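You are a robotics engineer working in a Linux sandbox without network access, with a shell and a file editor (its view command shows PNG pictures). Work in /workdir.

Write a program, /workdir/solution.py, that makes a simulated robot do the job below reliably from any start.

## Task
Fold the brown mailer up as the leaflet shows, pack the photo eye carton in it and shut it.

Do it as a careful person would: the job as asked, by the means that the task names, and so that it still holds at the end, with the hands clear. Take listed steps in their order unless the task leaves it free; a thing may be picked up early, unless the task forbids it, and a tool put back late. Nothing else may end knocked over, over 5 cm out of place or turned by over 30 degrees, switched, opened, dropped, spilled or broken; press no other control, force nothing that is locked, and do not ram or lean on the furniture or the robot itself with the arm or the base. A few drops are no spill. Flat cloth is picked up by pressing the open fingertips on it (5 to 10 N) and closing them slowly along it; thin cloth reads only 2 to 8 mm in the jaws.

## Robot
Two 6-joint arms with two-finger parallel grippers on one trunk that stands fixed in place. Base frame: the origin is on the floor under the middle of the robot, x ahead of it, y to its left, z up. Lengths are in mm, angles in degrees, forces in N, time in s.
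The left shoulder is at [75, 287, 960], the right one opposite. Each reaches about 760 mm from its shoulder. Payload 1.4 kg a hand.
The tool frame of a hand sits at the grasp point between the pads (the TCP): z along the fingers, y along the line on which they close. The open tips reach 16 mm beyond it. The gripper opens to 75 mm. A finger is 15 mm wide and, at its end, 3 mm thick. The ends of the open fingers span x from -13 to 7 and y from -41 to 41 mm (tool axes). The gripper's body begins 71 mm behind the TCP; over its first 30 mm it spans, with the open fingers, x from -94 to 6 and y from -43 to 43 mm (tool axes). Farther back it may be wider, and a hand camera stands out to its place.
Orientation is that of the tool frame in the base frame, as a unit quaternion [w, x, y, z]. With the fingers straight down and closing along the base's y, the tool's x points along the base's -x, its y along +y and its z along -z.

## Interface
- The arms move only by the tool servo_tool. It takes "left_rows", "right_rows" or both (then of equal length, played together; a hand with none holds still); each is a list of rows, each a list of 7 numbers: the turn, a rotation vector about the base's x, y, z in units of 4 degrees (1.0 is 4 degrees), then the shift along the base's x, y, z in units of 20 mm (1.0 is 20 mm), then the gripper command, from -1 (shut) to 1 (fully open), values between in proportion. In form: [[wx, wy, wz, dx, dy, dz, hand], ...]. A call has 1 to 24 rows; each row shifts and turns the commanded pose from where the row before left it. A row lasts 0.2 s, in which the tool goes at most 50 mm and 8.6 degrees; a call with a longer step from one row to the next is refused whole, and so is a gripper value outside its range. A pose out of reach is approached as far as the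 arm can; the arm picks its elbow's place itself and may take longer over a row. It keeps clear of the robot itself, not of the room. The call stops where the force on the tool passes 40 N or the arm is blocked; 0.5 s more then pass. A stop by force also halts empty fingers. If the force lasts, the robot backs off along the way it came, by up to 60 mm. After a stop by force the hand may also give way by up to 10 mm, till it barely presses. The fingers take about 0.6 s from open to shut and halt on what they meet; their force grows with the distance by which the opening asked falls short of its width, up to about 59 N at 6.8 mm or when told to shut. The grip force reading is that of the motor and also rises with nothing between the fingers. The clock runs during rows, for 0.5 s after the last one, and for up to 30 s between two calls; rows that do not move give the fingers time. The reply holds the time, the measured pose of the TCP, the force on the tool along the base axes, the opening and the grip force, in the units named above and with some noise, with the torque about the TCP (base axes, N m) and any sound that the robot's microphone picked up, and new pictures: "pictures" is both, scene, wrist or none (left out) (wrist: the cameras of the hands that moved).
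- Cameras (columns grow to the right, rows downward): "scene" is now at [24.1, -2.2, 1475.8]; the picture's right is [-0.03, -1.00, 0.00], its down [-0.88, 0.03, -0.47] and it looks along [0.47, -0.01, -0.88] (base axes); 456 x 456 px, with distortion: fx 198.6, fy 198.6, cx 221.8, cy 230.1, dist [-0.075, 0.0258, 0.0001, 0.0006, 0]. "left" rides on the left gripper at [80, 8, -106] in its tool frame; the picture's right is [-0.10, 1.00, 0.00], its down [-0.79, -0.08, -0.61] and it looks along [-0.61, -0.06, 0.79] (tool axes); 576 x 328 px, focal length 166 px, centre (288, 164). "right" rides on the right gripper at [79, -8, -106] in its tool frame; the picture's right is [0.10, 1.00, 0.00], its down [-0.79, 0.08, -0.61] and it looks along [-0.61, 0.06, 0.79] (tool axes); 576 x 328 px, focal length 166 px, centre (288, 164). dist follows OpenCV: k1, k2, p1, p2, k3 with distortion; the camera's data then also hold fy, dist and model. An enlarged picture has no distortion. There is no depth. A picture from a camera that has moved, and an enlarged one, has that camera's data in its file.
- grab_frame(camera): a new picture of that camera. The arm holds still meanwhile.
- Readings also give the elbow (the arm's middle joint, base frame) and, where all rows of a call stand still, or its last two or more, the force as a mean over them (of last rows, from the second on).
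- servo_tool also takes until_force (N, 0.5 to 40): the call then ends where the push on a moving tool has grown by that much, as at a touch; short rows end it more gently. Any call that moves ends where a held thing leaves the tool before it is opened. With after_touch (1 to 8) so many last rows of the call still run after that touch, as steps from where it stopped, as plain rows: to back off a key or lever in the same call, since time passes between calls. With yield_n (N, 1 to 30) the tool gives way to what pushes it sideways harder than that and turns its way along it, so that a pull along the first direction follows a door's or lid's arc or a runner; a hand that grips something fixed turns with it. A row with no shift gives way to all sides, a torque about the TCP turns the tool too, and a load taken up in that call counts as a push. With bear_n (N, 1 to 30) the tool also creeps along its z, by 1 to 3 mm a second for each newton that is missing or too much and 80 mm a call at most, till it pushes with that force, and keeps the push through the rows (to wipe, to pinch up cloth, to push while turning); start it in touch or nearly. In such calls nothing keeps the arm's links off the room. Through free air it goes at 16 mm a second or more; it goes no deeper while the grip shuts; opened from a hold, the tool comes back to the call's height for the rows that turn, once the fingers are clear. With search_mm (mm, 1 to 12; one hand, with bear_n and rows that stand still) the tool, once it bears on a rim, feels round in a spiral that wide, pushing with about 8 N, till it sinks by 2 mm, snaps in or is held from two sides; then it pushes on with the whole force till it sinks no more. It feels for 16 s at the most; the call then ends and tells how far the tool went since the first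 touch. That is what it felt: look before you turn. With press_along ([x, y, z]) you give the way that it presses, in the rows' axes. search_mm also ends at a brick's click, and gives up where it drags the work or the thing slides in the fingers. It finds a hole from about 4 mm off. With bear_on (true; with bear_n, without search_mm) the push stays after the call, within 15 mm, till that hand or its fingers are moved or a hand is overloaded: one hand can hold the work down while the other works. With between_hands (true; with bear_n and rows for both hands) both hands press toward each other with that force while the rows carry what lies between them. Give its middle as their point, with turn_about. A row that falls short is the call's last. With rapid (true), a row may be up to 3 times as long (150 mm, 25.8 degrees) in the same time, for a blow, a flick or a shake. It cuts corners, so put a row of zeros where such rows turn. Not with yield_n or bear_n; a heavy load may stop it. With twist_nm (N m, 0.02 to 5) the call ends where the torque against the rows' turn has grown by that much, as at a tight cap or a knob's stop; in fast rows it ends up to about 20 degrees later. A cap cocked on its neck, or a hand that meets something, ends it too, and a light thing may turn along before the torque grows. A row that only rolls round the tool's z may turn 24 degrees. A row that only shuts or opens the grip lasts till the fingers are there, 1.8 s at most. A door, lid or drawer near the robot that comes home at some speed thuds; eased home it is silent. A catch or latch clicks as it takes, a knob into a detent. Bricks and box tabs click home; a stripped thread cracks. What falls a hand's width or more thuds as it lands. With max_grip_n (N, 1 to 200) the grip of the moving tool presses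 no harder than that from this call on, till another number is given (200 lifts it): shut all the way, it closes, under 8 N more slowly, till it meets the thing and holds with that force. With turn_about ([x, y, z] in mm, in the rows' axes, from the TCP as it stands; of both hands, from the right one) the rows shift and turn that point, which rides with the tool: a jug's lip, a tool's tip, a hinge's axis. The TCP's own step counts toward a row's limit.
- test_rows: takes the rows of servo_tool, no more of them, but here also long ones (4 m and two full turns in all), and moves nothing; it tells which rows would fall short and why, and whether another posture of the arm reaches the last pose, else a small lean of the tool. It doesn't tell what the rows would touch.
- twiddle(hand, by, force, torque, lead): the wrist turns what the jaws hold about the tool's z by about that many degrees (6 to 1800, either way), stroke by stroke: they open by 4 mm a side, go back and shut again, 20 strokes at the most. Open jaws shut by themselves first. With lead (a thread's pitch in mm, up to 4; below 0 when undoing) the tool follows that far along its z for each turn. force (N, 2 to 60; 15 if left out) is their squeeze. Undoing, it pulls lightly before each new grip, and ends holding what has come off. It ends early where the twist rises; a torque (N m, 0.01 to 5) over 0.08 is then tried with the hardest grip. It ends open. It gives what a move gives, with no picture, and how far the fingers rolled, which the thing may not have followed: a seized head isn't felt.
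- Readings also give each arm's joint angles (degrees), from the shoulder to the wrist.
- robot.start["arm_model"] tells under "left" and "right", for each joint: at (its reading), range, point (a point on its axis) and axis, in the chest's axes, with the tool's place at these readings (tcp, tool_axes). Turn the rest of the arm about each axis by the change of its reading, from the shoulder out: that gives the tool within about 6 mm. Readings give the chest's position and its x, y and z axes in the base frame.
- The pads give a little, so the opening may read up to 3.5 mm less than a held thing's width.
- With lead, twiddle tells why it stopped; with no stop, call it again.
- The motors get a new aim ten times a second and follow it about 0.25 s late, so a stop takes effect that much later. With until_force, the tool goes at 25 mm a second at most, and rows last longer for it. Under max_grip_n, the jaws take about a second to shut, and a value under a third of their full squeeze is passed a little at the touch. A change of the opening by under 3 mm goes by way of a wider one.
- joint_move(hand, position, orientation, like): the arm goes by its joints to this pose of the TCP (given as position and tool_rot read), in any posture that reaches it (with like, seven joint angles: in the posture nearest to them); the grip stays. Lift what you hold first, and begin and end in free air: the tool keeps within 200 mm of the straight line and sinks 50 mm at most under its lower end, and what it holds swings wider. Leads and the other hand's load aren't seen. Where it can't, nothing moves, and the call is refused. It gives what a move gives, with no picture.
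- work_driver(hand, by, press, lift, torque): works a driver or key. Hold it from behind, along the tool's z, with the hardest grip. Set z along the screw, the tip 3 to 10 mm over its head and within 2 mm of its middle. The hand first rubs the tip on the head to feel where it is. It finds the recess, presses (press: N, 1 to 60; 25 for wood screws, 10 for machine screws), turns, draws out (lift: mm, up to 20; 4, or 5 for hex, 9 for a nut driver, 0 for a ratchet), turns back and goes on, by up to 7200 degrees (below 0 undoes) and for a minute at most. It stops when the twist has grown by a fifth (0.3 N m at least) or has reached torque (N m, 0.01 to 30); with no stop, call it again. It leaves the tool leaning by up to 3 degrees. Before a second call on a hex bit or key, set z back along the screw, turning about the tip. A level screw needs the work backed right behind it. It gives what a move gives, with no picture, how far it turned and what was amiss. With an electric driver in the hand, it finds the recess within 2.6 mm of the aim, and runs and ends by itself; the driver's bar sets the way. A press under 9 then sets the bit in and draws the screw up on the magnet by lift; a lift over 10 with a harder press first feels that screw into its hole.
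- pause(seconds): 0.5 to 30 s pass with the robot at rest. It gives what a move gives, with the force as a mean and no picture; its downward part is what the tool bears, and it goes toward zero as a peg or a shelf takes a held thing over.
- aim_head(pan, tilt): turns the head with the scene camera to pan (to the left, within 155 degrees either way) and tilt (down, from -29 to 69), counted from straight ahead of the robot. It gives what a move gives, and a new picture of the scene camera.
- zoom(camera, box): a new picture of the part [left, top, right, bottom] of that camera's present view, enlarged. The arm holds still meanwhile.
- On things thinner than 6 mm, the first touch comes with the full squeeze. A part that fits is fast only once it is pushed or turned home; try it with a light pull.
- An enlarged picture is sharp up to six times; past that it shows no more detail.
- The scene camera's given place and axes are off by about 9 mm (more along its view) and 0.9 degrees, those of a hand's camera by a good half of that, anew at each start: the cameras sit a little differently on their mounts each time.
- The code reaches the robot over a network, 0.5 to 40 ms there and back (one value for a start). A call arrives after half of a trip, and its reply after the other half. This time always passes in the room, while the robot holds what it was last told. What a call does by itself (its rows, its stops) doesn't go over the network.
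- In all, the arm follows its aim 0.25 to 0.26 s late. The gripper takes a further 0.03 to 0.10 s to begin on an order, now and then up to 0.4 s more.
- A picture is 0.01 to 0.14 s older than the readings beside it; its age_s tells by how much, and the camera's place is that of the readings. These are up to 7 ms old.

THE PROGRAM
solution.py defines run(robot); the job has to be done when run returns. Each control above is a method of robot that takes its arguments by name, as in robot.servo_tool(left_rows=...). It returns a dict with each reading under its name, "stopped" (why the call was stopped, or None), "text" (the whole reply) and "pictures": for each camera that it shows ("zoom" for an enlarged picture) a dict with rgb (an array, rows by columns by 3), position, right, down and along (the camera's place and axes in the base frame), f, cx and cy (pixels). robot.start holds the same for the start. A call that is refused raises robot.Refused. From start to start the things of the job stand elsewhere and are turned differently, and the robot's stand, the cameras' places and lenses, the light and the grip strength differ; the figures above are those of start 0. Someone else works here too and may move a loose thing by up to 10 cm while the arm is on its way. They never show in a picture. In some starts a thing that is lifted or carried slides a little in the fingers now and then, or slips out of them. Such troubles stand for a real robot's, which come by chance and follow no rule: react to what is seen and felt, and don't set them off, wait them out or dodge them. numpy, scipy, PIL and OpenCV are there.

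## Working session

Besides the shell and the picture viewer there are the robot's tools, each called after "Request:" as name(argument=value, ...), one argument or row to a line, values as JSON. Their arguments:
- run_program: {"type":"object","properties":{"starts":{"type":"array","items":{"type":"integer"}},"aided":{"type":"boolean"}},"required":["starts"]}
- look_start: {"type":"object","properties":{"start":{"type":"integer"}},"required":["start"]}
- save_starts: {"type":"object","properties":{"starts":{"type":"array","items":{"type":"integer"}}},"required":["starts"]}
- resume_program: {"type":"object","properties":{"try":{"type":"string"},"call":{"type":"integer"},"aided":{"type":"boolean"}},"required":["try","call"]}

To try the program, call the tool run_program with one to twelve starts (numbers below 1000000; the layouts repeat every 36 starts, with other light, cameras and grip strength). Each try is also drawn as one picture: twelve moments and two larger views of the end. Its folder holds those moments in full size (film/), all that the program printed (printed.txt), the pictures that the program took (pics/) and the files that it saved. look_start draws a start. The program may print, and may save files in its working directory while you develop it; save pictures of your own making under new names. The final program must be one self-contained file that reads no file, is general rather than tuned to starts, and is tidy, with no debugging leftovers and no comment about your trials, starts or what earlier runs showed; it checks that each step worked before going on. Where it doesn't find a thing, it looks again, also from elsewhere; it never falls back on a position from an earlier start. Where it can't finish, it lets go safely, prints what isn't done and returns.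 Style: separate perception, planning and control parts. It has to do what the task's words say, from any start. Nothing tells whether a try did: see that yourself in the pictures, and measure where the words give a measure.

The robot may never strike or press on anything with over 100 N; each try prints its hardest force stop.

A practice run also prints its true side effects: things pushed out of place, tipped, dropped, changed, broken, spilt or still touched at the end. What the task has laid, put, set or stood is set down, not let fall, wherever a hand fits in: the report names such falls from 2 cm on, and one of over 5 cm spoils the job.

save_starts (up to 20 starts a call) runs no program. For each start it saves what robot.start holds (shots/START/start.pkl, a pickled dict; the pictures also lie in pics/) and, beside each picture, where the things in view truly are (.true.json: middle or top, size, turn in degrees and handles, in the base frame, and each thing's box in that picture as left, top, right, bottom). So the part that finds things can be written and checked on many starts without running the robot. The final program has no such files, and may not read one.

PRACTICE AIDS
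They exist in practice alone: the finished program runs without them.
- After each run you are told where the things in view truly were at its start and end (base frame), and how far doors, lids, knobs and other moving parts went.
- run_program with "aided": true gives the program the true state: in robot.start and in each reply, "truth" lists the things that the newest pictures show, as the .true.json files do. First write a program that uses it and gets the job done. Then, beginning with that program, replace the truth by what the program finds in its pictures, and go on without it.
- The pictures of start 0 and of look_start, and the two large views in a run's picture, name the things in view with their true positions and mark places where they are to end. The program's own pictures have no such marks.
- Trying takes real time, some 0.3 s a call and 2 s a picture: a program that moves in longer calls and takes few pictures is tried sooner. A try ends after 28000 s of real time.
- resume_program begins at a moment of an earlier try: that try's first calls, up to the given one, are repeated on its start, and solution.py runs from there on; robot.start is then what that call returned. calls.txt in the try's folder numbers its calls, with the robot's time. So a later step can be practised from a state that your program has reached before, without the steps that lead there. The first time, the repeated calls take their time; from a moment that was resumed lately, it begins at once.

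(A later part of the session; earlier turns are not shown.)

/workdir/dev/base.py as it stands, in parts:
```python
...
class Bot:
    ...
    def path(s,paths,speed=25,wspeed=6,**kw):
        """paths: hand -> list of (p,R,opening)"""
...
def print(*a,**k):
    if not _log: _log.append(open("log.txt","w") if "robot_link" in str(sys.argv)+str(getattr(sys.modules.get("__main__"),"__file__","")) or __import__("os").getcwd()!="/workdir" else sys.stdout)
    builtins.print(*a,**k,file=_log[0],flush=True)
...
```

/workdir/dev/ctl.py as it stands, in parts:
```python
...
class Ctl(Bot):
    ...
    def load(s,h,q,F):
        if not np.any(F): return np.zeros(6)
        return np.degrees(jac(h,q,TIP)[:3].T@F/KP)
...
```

```bash
cd /workdir && ls && cat dev/base.py
```

```text
dev
last.sh
pics
runs
shots
show.sh
solution.py
start0
tools
v
import numpy as np, json, cv2, pickle
from scipy.spatial.transform import Rotation as Rot
np.set_printoptions(precision=1,suppress=True,linewidth=160)
def unit(v):
    v=np.asarray(v,float); return v/np.linalg.norm(v)
def quat2R(q): return Rot.from_quat([q[1],q[2],q[3],q[0]]).as_matrix()
def R2quat(R):
    q=Rot.from_matrix(R).as_quat(); return [float(q[3]),float(q[0]),float(q[1]),float(q[2])]
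def rot(axis,deg): return Rot.from_rotvec(unit(axis)*np.radians(deg)).as_matrix()
def frame(z,x):
    z=unit(z); x=unit(np.asarray(x,float)-z*(z@np.asarray(x,float))); return np.column_stack([x,np.cross(z,x),z])
def project(p,P):
    d=np.asarray(P,float)-p['position']; z=d@p['along']
    x=d@p['right']/z;y=d@p['down']/z
    if 'dist' in p:
        k1,k2,p1,p2,k3=p['dist'];r2=x*x+y*y;g=1+k1*r2+k2*r2*r2+k3*r2**3
        x,y=x*g+2*p1*x*y+p2*(r2+2*x*x),y*g+p1*(r2+2*y*y)+2*p2*x*y
    return np.stack([p['cx']+p['f']*x,p['cy']+p.get('fy',p['f'])*y],-1)
class Bot:
    def __init__(s,robot,cmd=None):
        s.robot=robot; s.r=robot.start; s.scene=robot.start.get('pictures',{}).get('scene')
        s.cmd=cmd or {h:[s.pos(h),s.R(h),s.r[h+'_opening']] for h in('left','right')}
        s.n=0
    def pos(s,h): return np.array(s.r[h+'_position'],float)
    def R(s,h): return quat2R(s.r[h+'_tool_rot'])
    def note(s,r):
        s.n+=1
        if 'left_position' in r: s.r=r
        if 'scene' in r.get('pictures',{}): s.scene=r['pictures']['scene']
        return r
    def path(s,paths,speed=25,wspeed=6,**kw):
        """paths: hand -> list of (p,R,opening)"""
        n=max(len(v) for v in paths.values())
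        rows={h:[] for h in paths}; poses={h:[] for h in paths}
        cur={h:list(s.cmd[h]) for h in paths}
        for i in range(n):
            k=1;seg={}
            for h,v in paths.items():
                p,R,o=v[min(i,len(v)-1)]
                p=cur[h][0] if p is None else np.array(p,float);R=cur[h][1] if R is None else R;o=cur[h][2] if o is None else o
                w=Rot.from_matrix(R@cur[h][1].T).as_rotvec(degrees=True)
                seg[h]=(p,R,o,w)
                k=max(k,int(np.ceil(np.linalg.norm(p-cur[h][0])/speed)),int(np.ceil(np.linalg.norm(w)/wspeed)))
            for h in paths:
                p,R,o,w=seg[h];p0,R0,o0=cur[h]
                for j in range(1,k+1):
                    oo=o0+(o-o0)*j/k
                    rows[h].append([*(w/k/4),*((p-p0)/k/20),float(np.clip(oo/37.5-1,-1,1))])
                    poses[h].append([p0+(p-p0)*j/k,Rot.from_rotvec(w*j/k,degrees=True).as_matrix()@R0,oo])
                cur[h]=[p,R,o]
        N=len(next(iter(rows.values())))
        pics=kw.pop('pictures','none')
        for a in range(0,N,24):
            b=min(N,a+24)
            r=s.note(s.robot.servo_tool(**{h+'_rows':[[float(x) for x in q] for q in rows[h][a:b]] for h in paths},pictures=pics if b==N else 'none',**kw))
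            for h in paths: s.cmd[h]=poses[h][b-1]
            if r['stopped']:
                print('STOPPED',r['stopped'],'|',[l for l in r['text'].split('\n') if not l.startswith(('left_','right_','chest','head','time'))])
                for h in paths: s.cmd[h]=[s.pos(h),s.R(h),s.cmd[h][2]]
                break
        return r
    def go(s,h,p=None,R=None,o=None,**kw): return s.path({h:[(p,R,o)]},**kw)
    def err(s,h):
        return s.pos(h)-s.cmd[h][0], Rot.from_matrix(s.R(h)@s.cmd[h][1].T).as_rotvec(degrees=True)
    def show(s,h,tag=''):
        e=s.err(h); print(f'#{s.n}',tag,h,'p',s.pos(h),'err',e[0],e[1],'F',s.r[h+'_ft_force'],'o',s.r[h+'_opening'],'q',[int(x) for x in s.r[h+'_joint angles']])
    def zoom(s,P,size):
        if s.scene is None: s.note(s.robot.grab_frame(camera='scene'))
        u,v=project(s.scene,P); d=(np.array(P)-s.scene['position'])@s.scene['along']
        h=size/2*s.scene['f']/d
        return s.note(s.robot.zoom(camera='scene',box=[int(u-h),int(v-h),int(u+h),int(v+h)]))
SIDE={'left':-1,'right':1}
QLO=np.array([-148,-88,2,-88,2,-118.]);QHI=np.array([173,118,175,88,178,118.])
def ik(h,p,R):
    s=SIDE[h]; W=np.asarray(p,float)-166.3*R[:,2]-44*R[:,0]-[60,-300*s,960]
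    a1=np.arctan2(W[1],W[0]); Q=rot([0,0,1],-np.degrees(a1))@R
    a5=-np.arcsin(np.clip(Q[1,2],-1,1)); ph=np.arctan2(Q[0,2],Q[2,2])%(2*np.pi); a6=np.arctan2(Q[1,0],Q[1,1])
    if ph>np.radians(300): ph-=2*np.pi
    r=np.hypot(W[0],W[1])-20-74*np.sin(ph); z=W[2]-74*np.cos(ph)
    L1,L2=264,np.hypot(60,245); d=np.hypot(r,z)
    c=(d*d-L1*L1-L2*L2)/(2*L1*L2); e=np.arccos(np.clip(c,-1,1))
    q2=np.arctan2(r,z)-np.arctan2(L2*np.sin(e),L1+L2*np.cos(e)); q3=e+np.arctan2(60,245)
    q=np.degrees([s*a1,q2,q3,ph-q2-q3,np.pi/2+s*a5,s*a6])
    m=min(np.min(q-QLO),np.min(QHI-q),(L1+L2-d)*0.7)
    return q,m
def fk(h,q):
    s=SIDE[h]; R=rot([0,0,1],s*q[0]); p=np.array([60,-300*s,960.])+R@[20,0,0]; pts=[p]
    for a,v in((q[1],[0,0,264]),(q[2],[-60,0,245]),(q[3],[0,0,74])):
        R=R@rot([0,1,0],a); p=p+R@v; pts.append(p)
    R=R@rot([1,0,0],s*(q[4]-90))@rot([0,0,1],s*q[5])
    return p+R@[44,0,166.3],R,pts
AB={'left outer wall':'Lo','left wall top':'Lt','left inner wall':'Li','right outer wall':'Ro','right wall top':'Rt','right inner wall':'Ri','front wall':'F','back wall':'B','lid':'lid','tuck flap':'flap','left lid wing':'Lw','right lid wing':'Rw','left front ear':'LF','right front ear':'RF','left back ear':'LB','right back ear':'RB'}
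def truth(r): return {t['name']:t for t in r.get('truth',[])}
def angs(r):
    T=truth(r); return {a:T['brown mailer '+k]['now'] for k,a in AB.items() if 'brown mailer '+k in T}
def sa(r):
    T=truth(r); m=T.get('brown mailer',{})
    return ' '.join(f'{k}={v:.0f}' for k,v in angs(r).items() if abs(v)>0.5)+f" | {m.get('centre')} {m.get('yaw')} t{m.get('tilt')} @{r.get('time')}"
class Frame:
    def __init__(s,c,yaw):
        s.c=np.array([c[0],c[1],730.]); s.yaw=yaw; s.R=rot([0,0,1],yaw)
    def p(s,*v): return s.c+s.R@np.array(v,float).reshape(3)
    def d(s,*v): return s.R@np.array(v,float).reshape(3)
    def inv(s,p): return s.R.T@(np.array(p)-s.c)
    def ori(s,z,x): return s.R@frame(z,x)
def tframe(r):
    m=truth(r)['brown mailer']; return Frame(m['centre'],m['yaw'])
def tcp(tip,R,off=(0,0,16)): return np.array(tip)-R@np.array(off,float)
def extra(r): return [l for l in r['text'].split('\n') if not l.startswith(('left_','right_','chest','head','time'))]
def jac(h,q,off=(0,0,0)):
    p,R,_=fk(h,q); p=p+R@np.array(off,float); J=np.zeros((6,6))
    for j in range(6):
        d=np.array(q,float); d[j]+=0.01; p2,R2,_=fk(h,d); p2=p2+R2@np.array(off,float)
        J[:3,j]=(p2-p)/np.radians(0.01)/1000; J[3:,j]=Rot.from_matrix(R2@R.T).as_rotvec()/np.radians(0.01)
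    return J
def extra(r): return [l for l in r['text'].split('\n') if not l.startswith(('left_','right_','chest','head','time','left joints','right joints'))]
import builtins,sys
_log=[]
def print(*a,**k):
    if not _log: _log.append(open("log.txt","w") if "robot_link" in str(sys.argv)+str(getattr(sys.modules.get("__main__"),"__file__","")) or __import__("os").getcwd()!="/workdir" else sys.stdout)
    builtins.print(*a,**k,file=_log[0],flush=True)
def tframe(r):
    """mailer frame from truth, refined by the base-attached pivots"""
    T=truth(r); m=T['brown mailer']; A=[(0,0)];B=[m['centre'][:2]]; ys=[]
    for k,v in(('left outer wall',(-93,0)),('right outer wall',(93,0)),('front wall',(0,-56.5)),('back wall',(0,56.5))):
        t=T.get('brown mailer '+k)
        if t: A.append(v);B.append(t['pivot'][:2])
    A=np.array(A,float);B=np.array(B,float); a=A-A.mean(0);b=B-B.mean(0)
    y=np.radians(m['yaw']); s=(a[:,0]*b[:,1]-a[:,1]*b[:,0]).sum()+4000*np.sin(y); c=(a*b).sum()+4000*np.cos(y)
    yaw=np.degrees(np.arctan2(s,c)); return Frame(B.mean(0)-rot([0,0,1],yaw)[:2,:2]@A.mean(0),yaw)
def slim(r): return {k:v for k,v in r.items() if k!='text'}
```

```bash
cd /workdir && cat dev/ctl.py dev/card.py dev/vis.py solution.py show.sh last.sh; ls runs
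```

```text
from base import *
H=np.array([0.35,1.2,0.85,0.8,0.7,0.7]); KP=np.array([80,80,80,10,10,10.])
def slerp(R0,R1,t): return Rot.from_rotvec(Rot.from_matrix(R1@R0.T).as_rotvec()*t).as_matrix()@R0
def angle(R0,R1): return np.degrees(Rot.from_matrix(R1@R0.T).magnitude())
TIP=np.array([0,0,16.])
class Ctl(Bot):
    """targets are (tip point, R, opening, force); tip = TCP + 16 z"""
    def __init__(s,robot,state=None):
        super().__init__(robot)
        s.des={h:[s.tip(h),s.R(h),s.cmd[h][2],np.zeros(3)] for h in SIDE}
        s.bias={h:np.zeros(6) for h in SIDE}
        if state: s.cmd,s.des,s.bias,s.n=state
    def save(s): pickle.dump((s.cmd,s.des,s.bias,s.n),open(f'state{s.n}.pkl','wb')); print('saved',s.n)
    def tip(s,h): return s.pos(h)+s.R(h)@TIP
    def q(s,h): return ik(h,s.pos(h),s.R(h))[0]
    def qof(s,h,p,R):
        q,m=ik(h,p-R@TIP,R)
        if m<0: print('IK!',h,q,m)
        return q
    def load(s,h,q,F):
        if not np.any(F): return np.zeros(6)
        return np.degrees(jac(h,q,TIP)[:3].T@F/KP)
    def send(s,qs,os,**kw):
        return s.path({h:[(*fk(h,np.clip(q,QLO+.5,QHI-.5))[:2],o) for q,o in zip(qs[h],os[h])] for h in qs},speed=48,wspeed=8.4,**kw)
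    def track(s,paths,speed=20,wspeed=5,**kw):
        n=max(len(v) for v in paths.values()); qs={h:[] for h in paths}; os={h:[] for h in paths}
        prev={h:s.q(h) for h in paths}
        for i in range(n):
            k=1;seg={}
            for h,v in paths.items():
                t=list(v[min(i,len(v)-1)]);t+=[None]*(4-len(t))
                t=[s.des[h][j] if t[j] is None else (np.array(t[j],float) if j!=2 else t[j]) for j in range(4)]
                seg[h]=t; k=max(k,int(np.ceil(np.linalg.norm(t[0]-s.des[h][0])/speed)),int(np.ceil(angle(t[1],s.des[h][1])/wspeed)),int(np.ceil(np.linalg.norm(t[3]-s.des[h][3])/4)))
            for h in paths:
                a,t=s.des[h],seg[h]
                for j in range(1,k+1):
                    u=j/k; q=s.qof(h,a[0]+(t[0]-a[0])*u,slerp(a[1],t[1],u))
                    qs[h].append(q+H*np.tanh((q-prev[h])/0.12)+s.load(h,q,a[3]+(t[3]-a[3])*u)+s.bias[h]); os[h].append(a[2]+(t[2]-a[2])*u); prev[h]=q
                s.des[h]=t
        return s.send(qs,os,**kw)
    def to(s,h,p=None,R=None,o=None,F=None,**kw): return s.track({h:[(p,R,o,F)]},**kw)
    def settle(s,hs,tol=1.5,n=4,free=None):
        if isinstance(hs,str): hs=[hs]
        for it in range(n):
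            qs={}
            for h in hs:
                p,R,o,F=s.des[h]; e=p-s.tip(h)
                if free is not None: e=e-np.array(free)*(e@free)
                if np.linalg.norm(e)<tol: continue
                q=s.q(h); qd=s.qof(h,s.tip(h)+e,R); d=qd-q
                base=s.load(h,qd,F)+s.bias[h]
                now=ik(h,*s.cmd[h][:2])[0]-q-base
                keep=np.where(now*np.sign(d)>0.6*H,now,0.85*H*np.sign(d))
                qs[h]=[np.where(np.abs(d)>0.08,qd+keep,q+0.5*now)+base]
            if not qs: break
            s.send(qs,{h:[s.des[h][2]] for h in qs})
        return it
    def st(s,h,M,tag=''):
        print(f'#{s.n}',tag,h[0],'tip',M.inv(s.tip(h)),'e',M.R.T@(s.tip(h)-s.des[h][0]),f'{angle(s.R(h),s.des[h][1]):.1f}deg F',M.R.T@s.r[h+'_ft_force'],sa(s.r),*extra(s.r))
def sd(a): return np.sin(np.radians(a))
def cd(a): return np.cos(np.radians(a))
def resume(robot,run,n):
    import glob
    return Ctl(robot,pickle.load(open(glob.glob(f'/workdir/runs/{run}*/state{n}.pkl')[0],'rb')))
import numpy as np, cv2
from scipy.spatial.transform import Rotation as Rot
from scipy import ndimage
from base import project, rot, unit
HALF=1.5
def mirror(poly): return [(-x,y) for x,y in poly[::-1]]
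def flip(poly): return [(x,-y) for x,y in poly[::-1]]
def sym(half): return half+mirror(half)
EAR=[(90,59.5),(138.3,59.5),(142.3,63.5),(142.3,91.3),(117,105.3),(90,107.3)]
WING=[(82.4,112.3),(89,113.3),(96,117.3),(104,124),(112,133.5),(119,144.5),(125.8,158),(125.8,196.3),(82.4,211.8)]
OUTER=[(93,-56.5),(99,-57.8),(146,-57.8),(146,57.8),(99,57.8),(93,56.5)]
TOP=[(146,-53.6),(153,-53.4),(153,53.4),(146,53.6)]
INNER=[(153,-53.4),(204,-50.6),(204,-39.5),(206.7,-38),(206.7,-21),(204,-19.5),(204,19.5),(206.7,21),(206.7,38),(204,39.5),(204,50.6),(153,53.4)]
# name: parent, hinge point, outward direction, outline
PANELS={'base':(None,(0,0),(0,1),sym([(93,-56.5),(93,56.5)])),
 'F':('base',(0,-56.5),(0,-1),sym([(0.01,-98.3),(5.5,-99.8),(9.5,-103.8),(11,-109.3),(90,-109.3),(90,-56.5)])),
 'B':('base',(0,56.5),(0,1),sym([(90,56.5),(90,109.4)])),
 'lid':('B',(0,109.4),(0,1),sym([(82.4,109.4),(82.4,218.7)])),
 'flap':('lid',(0,218.7),(0,1),sym([(77.2,218.7),(77.2,243),(74.5,254),(66.5,262.2),(56,265)]))}
for k,s,m in(('R',1,list),('L',-1,mirror)):
    PANELS.update({k+'F':('F',(90*s,0),(s,0),m(flip(EAR))),k+'B':('B',(90*s,0),(s,0),m(EAR)),k+'w':('lid',(82.4*s,0),(s,0),m(WING)),
      k+'o':('base',(93*s,0),(s,0),m(OUTER)),k+'t':(k+'o',(146*s,0),(s,0),m(TOP)),k+'i':(k+'t',(153*s,0),(s,0),m(INNER))})
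NAMES=list(PANELS); HINGES=NAMES[1:]
SLOTS=[[(s*a,t*b) for a,b in((84.5,17.8),(89,17.8),(89,41.3),(84.5,41.3))] for s in(1,-1) for t in(1,-1)]
def poses(ang):
    """panel -> (R,t): flat (x,y,dz from mid-plane) to mailer frame (z from table)"""
    T={'base':(np.eye(3),np.array([0,0,HALF]))}
    for n in HINGES:
        par,h,d,_=PANELS[n]; R0,t0=T[par]; a=np.radians(ang.get(n,0.)); d=np.array([*d,0.]); z=np.array([0,0,1.])
        R=np.eye(3)+(np.cos(a)-1)*(np.outer(d,d)+np.outer(z,z))+np.sin(a)*(np.outer(z,d)-np.outer(d,z)); h=np.array([*h,0.])
        T[n]=(R0@R,t0+R0@(h-R@h))
    return T
def _rim(step=4.):
    out=[]
    polys={n:np.array(PANELS[n][3],np.float32) for n in NAMES}
    loops=[(n,polys[n],1) for n in NAMES]+[('base',np.array(s,np.float32),-1) for s in SLOTS]
    for n,P,sg in loops:
        sg=sg*np.sign(cv2.contourArea(P,True))
        for a,b in zip(P,np.roll(P,-1,0)):
            L=np.linalg.norm(b-a)
            if L<5: continue
            t=(b-a)/L; nrm=sg*np.array([t[1],-t[0]]); k=max(1,int((L-2)/step))
            for u in (np.arange(k)+.5)/k:
                p=a+t*(1+u*(L-2)); q=p+nrm*0.5
                joined=[m for m in NAMES if m!=n and cv2.pointPolygonTest(polys[m],(float(q[0]),float(q[1])),False)>0]
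                out.append((NAMES.index(n),*p,*nrm,NAMES.index(joined[0]) if joined else -1))
    return np.array(out)
RIM=_rim()
from card import *
def features(pic):
    rgb=pic['rgb'].astype(np.float32); sm=cv2.GaussianBlur(rgb,(0,0),0.7)
    lum=sm.mean(2); ratio=(sm[...,0]+8)/(sm[...,2]+8)
    bright=lum>0.6*np.percentile(lum,97)
    lo=np.percentile(ratio[bright],8)
    sel=bright&(ratio<lo*1.12)&(ratio>lo*0.95)
    white=np.median(sm[sel],0); w=sm/white
    chroma=w[...,0]-w[...,2]; lum=w.mean(2)
    sat=chroma/(w[...,0]+0.05); hue=(w[...,1]-w[...,2])/np.maximum(chroma,1e-3)
    brown=(sat>0.15)&(sat<0.72)&(hue>0.25)&(hue<0.95)&(lum>0.22)
    k=max(3,int(round(pic['f']/110))|1)
    dark=cv2.morphologyEx(((lum<0.56)&(sat<0.15)).astype(np.uint8),cv2.MORPH_OPEN,np.ones((k+2,k+2),np.uint8))>0
    return dict(chroma=chroma,lum=lum,brown=brown,dark=dark,sat=sat)
def sample(im,uv):
    uv=np.asarray(uv,np.float32); return cv2.remap(im.astype(np.float32),uv[...,0].reshape(len(uv),-1),uv[...,1].reshape(len(uv),-1),cv2.INTER_LINEAR,borderMode=cv2.BORDER_REPLICATE).reshape(uv.shape[:-1])
def pix(pic,P): return project(pic,P)-0.5
def moved(pic,x):
    R=Rot.from_rotvec(x[3:6],degrees=True).as_matrix(); p=dict(pic)
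    p['position']=pic['position']+x[:3]
    for k in('right','down','along'): p[k]=R@pic[k]
    return p
def match(pic,ft,P,Nrm,reach):
    uv=pix(pic,P); n=pix(pic,P+Nrm*0.5)-uv; 
    t=pix(pic,P+np.cross([0,0,1],Nrm)*0.5)-uv; t/=np.linalg.norm(t,axis=1,keepdims=True)+1e-9
    n=n-t*(n*t).sum(1,keepdims=True); n/=np.linalg.norm(n,axis=1,keepdims=True)+1e-9
    Hh,W=ft['lum'].shape
    ok=((P-pic['position'])@pic['along']>30)&(uv[:,0]>3)&(uv[:,0]<W-4)&(uv[:,1]>3)&(uv[:,1]<Hh-4)
    s=np.arange(-reach-1,reach+1.01,0.5); pts=uv[:,None]+s[None,:,None]*n[:,None]
    c=sample(ft['chroma'],pts); g=c[:,:-4]-c[:,4:]; s=s[2:-2]; pts=pts[:,2:-2]
    g=np.where(sample(ft['dark'],pts+3*n[:,None])>0.1,0,g)
    g=np.where(sample(ft['brown'],pts-2*n[:,None])<0.5,0,g)
    i=np.argmax(g*(1-0.5*(s/reach)**2),1).clip(1,len(s)-2); r=np.arange(len(P))
    a,b,c=g[r,i-1],g[r,i],g[r,i+1]; d=s[i]+0.5*np.clip(0.5*(a-c)/np.minimum(a-2*b+c,-1e-6),-1,1)
    ok&=(b>0.05)&(sample(ft['dark'],uv[:,None])[:,0]<0.5)
    return uv+d[:,None]*n,n,ok
def fit_camera(pic,P,Nrm,x0=None,reaches=(24,24,16,10,6,4,2.5,2,2)):
    ft=features(pic); x=np.zeros(6) if x0 is None else np.array(x0,float); sig=np.array([15,15,15,4,4,4.])
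    for reach in reaches:
        tgt,n,ok=match(moved(pic,x),ft,P,Nrm,reach)
        if ok.sum()<10: return x,0,9,None
        f=lambda x:((pix(moved(pic,x),P[ok])-tgt[ok])*n[ok]).sum(1)
        for it in range(3):
            r=f(x); J=np.array([(f(x+e*0.01)-r)/0.01 for e in np.eye(6)]).T
            sc=reach/4; w=1/(1+(r/sc)**2)**2/sc**2/(4 if reach<5 else 20)
            A=J.T@(w[:,None]*J)+np.diag(1/sig**2); x=x-np.linalg.solve(A,J.T@(w*r)+x/sig**2)
    r=f(x); return x,int((np.abs(r)<1).sum()),float(np.median(np.abs(r))),np.linalg.inv(A)
def flat_rim(M):
    r=RIM[RIM[:,5]<0]; P=np.c_[r[:,1:3],np.full(len(r),3.)]; N=np.c_[r[:,3:5],np.zeros(len(r))]
    return M.c+P@M.R.T,N@M.R.T
import sys; sys.path.insert(0,'/workdir/dev')
from ctl import *
def run(robot):
    b=Ctl(robot); M=tframe(robot.start); rng=np.random.default_rng(1); log=[]
    park={'left':[230,480,930],'right':[250,-450,930]}; R0=frame([0,0,-1],[-1,0,0])
    b.track({h:[(park[h],R0,0)] for h in SIDE})
    for h in SIDE:
        base=np.array([60,-300*SIDE[h],0]); k=0
        while k<22:
            p=M.p(rng.uniform(-130,130),rng.uniform(-60,70),rng.uniform(40,110))
            rad=unit((p-base)*[1,1,0]); tan=np.cross([0,0,1],rad)
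            R=frame([0,0,-1]+rad*rng.uniform(-0.2,0.9)+tan*rng.uniform(-0.6,0.6),-rad)@rot([0,0,1],rng.uniform(-95,95))
            if min(ik(h,b.des[h][0]*(1-u)+p*u-slerp(b.des[h][1],R,u)@TIP,slerp(b.des[h][1],R,u))[1] for u in(.25,.5,.75,1))<5: continue
            if M.inv(p-R@[94,0,100])[2]<60 or M.inv(p+R@[105,0,-130])[2]<50: continue
            k+=1
            b.to(h,p,R,speed=30,wspeed=7)
            r=b.to(h,pictures='wrist'); log.append((h,slim(r),b.cmd[h]))
        b.to(h,b.des[h][0]*[1,1,0]+[0,0,900],frame([0,0,-1],-rad)); b.to(h,park[h],R0)
    pickle.dump((M.c,M.yaw,slim(robot.start),log),open('cal.pkl','wb'))
#!/bin/bash
cd /workdir; D=$(./last.sh); tail -${1:-60} $D/log.txt | cut -c1-${W:-220}; python3 tools/mont.py v/a.png ${2:-3} ${3:-0.9} $(ls $D/pics/*zoom.png | tail -${4:-9})
#!/bin/bash
ls -d /workdir/runs/* | tail -${1:-1} | head -1
002_start1
003_start3
004_start3
005_start3
006_start5
007_start8
008_start4
009_start8
010_start8
011_start8
012_start8
013_start8
014_start8
015_start8
016_start8
017_start16
017_start5
```

View /workdir/start0/pics/000_scene.png

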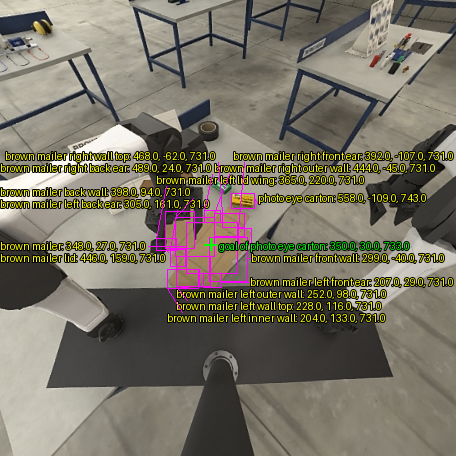

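```bash
cd /workdir && ls runs/017_start16 runs/017_start16/pics | head -30; ls v; cat tools/mont.py; cat > /tmp/t1.py <<'E'
import sys; sys.path.insert(0,'/workdir/dev')
from vis import *
from base import *
import time
for run in ('017_start16','017_start5'):
    c,yaw,st,log=pickle.load(open(f'runs/{run}/cal.pkl','rb'))
    print(run,c,yaw,len(log)); print(log[0][1].keys()); print({k:(v if k!='rgb' else v.shape) for k,v in log[0][1]['pictures']['left'].items()})
    print(st.keys()); print(json.dumps(st['arm_model'])[:1800] if run.endswith('16') else '')
E
python3 /tmp/t1.py
```

```text
runs/017_start16:
cal.pkl
calls.txt
film
film.png
log.txt
pics
printed.txt
solution.py

runs/017_start16/pics:
000_left.json
000_left.png
000_right.json
000_right.png
000_scene.json
000_scene.png
004_left.json
004_left.png
006_left.json
006_left.png
009_left.json
009_left.png
011_left.json
011_left.png
014_left.json
014_left.png
016_left.json
016_left.png
019_left.json
a.png
b.png
blank_raw.png
import sys,cv2,numpy as np
def mont(files,out,cols,scale=1.0,labels=None):
    ims=[cv2.imread(f) if isinstance(f,str) else f for f in files]
    ims=[cv2.resize(i,None,fx=scale,fy=scale,interpolation=cv2.INTER_CUBIC if scale>1 else cv2.INTER_AREA) for i in ims]
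    h=max(i.shape[0] for i in ims);w=max(i.shape[1] for i in ims)
    rows=(len(ims)+cols-1)//cols
    M=np.zeros((rows*h,cols*w,3),np.uint8)
    for k,i in enumerate(ims):
        i=i.copy()
        l=labels[k] if labels else (files[k][-28:] if isinstance(files[k],str) else str(k))
        cv2.putText(i,l,(3,12),0,0.4,(0,255,255),1)
        M[k//cols*h:k//cols*h+i.shape[0],k%cols*w:k%cols*w+i.shape[1]]=i
    cv2.imwrite(out,M)
if __name__=='__main__':
    mont(sys.argv[4:],sys.argv[1],int(sys.argv[2]),float(sys.argv[3]))
017_start16 [369.6  98.  730. ] -33.873592432480244 44
dict_keys(['stopped', 'time', 'left_position', 'left_tool_rot', 'left_ft_force', 'left_torque', 'left_opening', 'left_grasp_force', 'left_joint angles', 'left_elbow', 'right_position', 'right_tool_rot', 'right_ft_force', 'right_torque', 'right_opening', 'right_grasp_force', 'right_joint angles', 'right_elbow', "left joints allow a turn about the tool's z of", 'chest position', 'chest axes', 'head pan, tilt', 'truth', 'pictures'])
{'position': array([276.5, 203.2, 826.1]), 'right': array([ 0.3,  0.9, -0.3]), 'down': array([0.3, 0.2, 0.9]), 'along': array([ 0.9, -0.3, -0.3]), 'f': 166.5, 'cx': 288.0, 'cy': 164.0, 'age_s': 0.042, 'rgb': (328, 576, 3)}
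dict_keys(['stopped', 'time', 'left_position', 'left_tool_rot', 'left_ft_force', 'left_torque', 'left_opening', 'left_grasp_force', 'left_joint angles', 'left_elbow', 'right_position', 'right_tool_rot', 'right_ft_force', 'right_torque', 'right_opening', 'right_grasp_force', 'right_joint angles', 'right_elbow', 'chest position', 'chest axes', 'head pan, tilt', 'truth', 'pictures', 'arm_model'])
{"left": {"at": [22.21, 22.36, 0.0, 86.58, 70.83, 90.03, 21.73], "range": [[-148.0, 173.0], [-88.0, 118.0], [0.0, 0.0], [2.0, 175.0], [-88.0, 88.0], [2.0, 178.0], [-118.0, 118.0]], "point": [[60.0, 300.0, -40.9], [78.5, 292.4, 0.0], [78.5, 292.4, 0.0], [171.5, 254.5, 244.2], [404.1, 159.5, 221.4], [440.9, 144.5, 147.6], [404.5, 159.4, 112.1]], "axis": [[0.0, 0.0, -1.0], [0.378, 0.9258, 0.0], [0.0, 0.0, 0.0], [0.378, 0.9258, 0.0], [0.378, 0.9258, 0.0], [0.9258, -0.378, 0.0041], [-0.004, 0.0011, 1.0]], "slides": [false, false, false, false, false, false, false], "tcp": [361.0, 159.6, -19.1], "tool_axes": [[-1.0, 0.0083, -0.004], [0.0083, 1.0, -0.001], [0.004, -0.0011, -1.0]]}, "right": {"at": [-28.54, 6.21, 0.0, 97.92, 76.81, 90.32, -28.04], "range": [[-148.0, 173.0], [-88.0, 118.0], [0.0, 0.0], [2.0, 175.0], [-88.0, 88.0], [2.0, 178.0], [-118.0, 118.0]], "point": [[60.0, -300.0, -40.9], [77.6, -309.5, 0.0], [77.6, -309.5, 0.0], [102.7, -323.2, 262.5], [324.2, -443.7, 260.9], [357.9, -462.0, 186.2], [322.6, -443.0, 151.6]], "axis": [[0.0, 0.0, 1.0], [0.4778, 0.8785, 0.0], [0.0, 0.0, 0.0], [0.4778, 0.8785, 0.0], [0.4778, 0.8785, 0.0], [-0.8783, 0.4778, 0.0163], [-0.017, 0.0029, -0.9999]], "slides": [false, false, false, false, false, false, false], "tcp": [276.3, -442.3, 21.3], "tool_axes": [[-0.9998, 0.0088, 0.0171], [0.0089, 1.0, 0.0027], [-0.017, 0.0029, -0.9999]]}}
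017_start5 [404.6 132.6 730. ] -58.543154960832 44
dict_keys(['stopped', 'time', 'left_position', 'left_tool_rot', 'left_ft_force', 'left_torque', 'left_opening', 'left_grasp_force', 'left_joint angles', 'left_elbow', 'right_position', 'right_tool_rot', 'right_ft_force', 'right_torque', 'right_opening', 'right_grasp_force', 'right_joint angles', 'right_elbow', "left joints allow a turn about the tool's z of", 'chest position', 'chest axes', 'head pan, tilt', 'truth', 'pictures'])
{'position': array([327.2, 206.5, 826.1]), 'right': array([ 0.2,  0.9, -0.3]), 'down': array([0.3, 0.2, 0.9]), 'along': array([ 0.9, -0.3, -0.3]), 'f': 166.5, 'cx': 288.0, 'cy': 164.0, 'age_s': 0.02, 'rgb': (328, 576, 3)}
dict_keys(['stopped', 'time', 'left_position', 'left_tool_rot', 'left_ft_force', 'left_torque', 'left_opening', 'left_grasp_force', 'left_joint angles', 'left_elbow', 'right_position', 'right_tool_rot', 'right_ft_force', 'right_torque', 'right_opening', 'right_grasp_force', 'right_joint angles', 'right_elbow', 'chest position', 'chest axes', 'head pan, tilt', 'truth', 'pictures', 'arm_model'])
```

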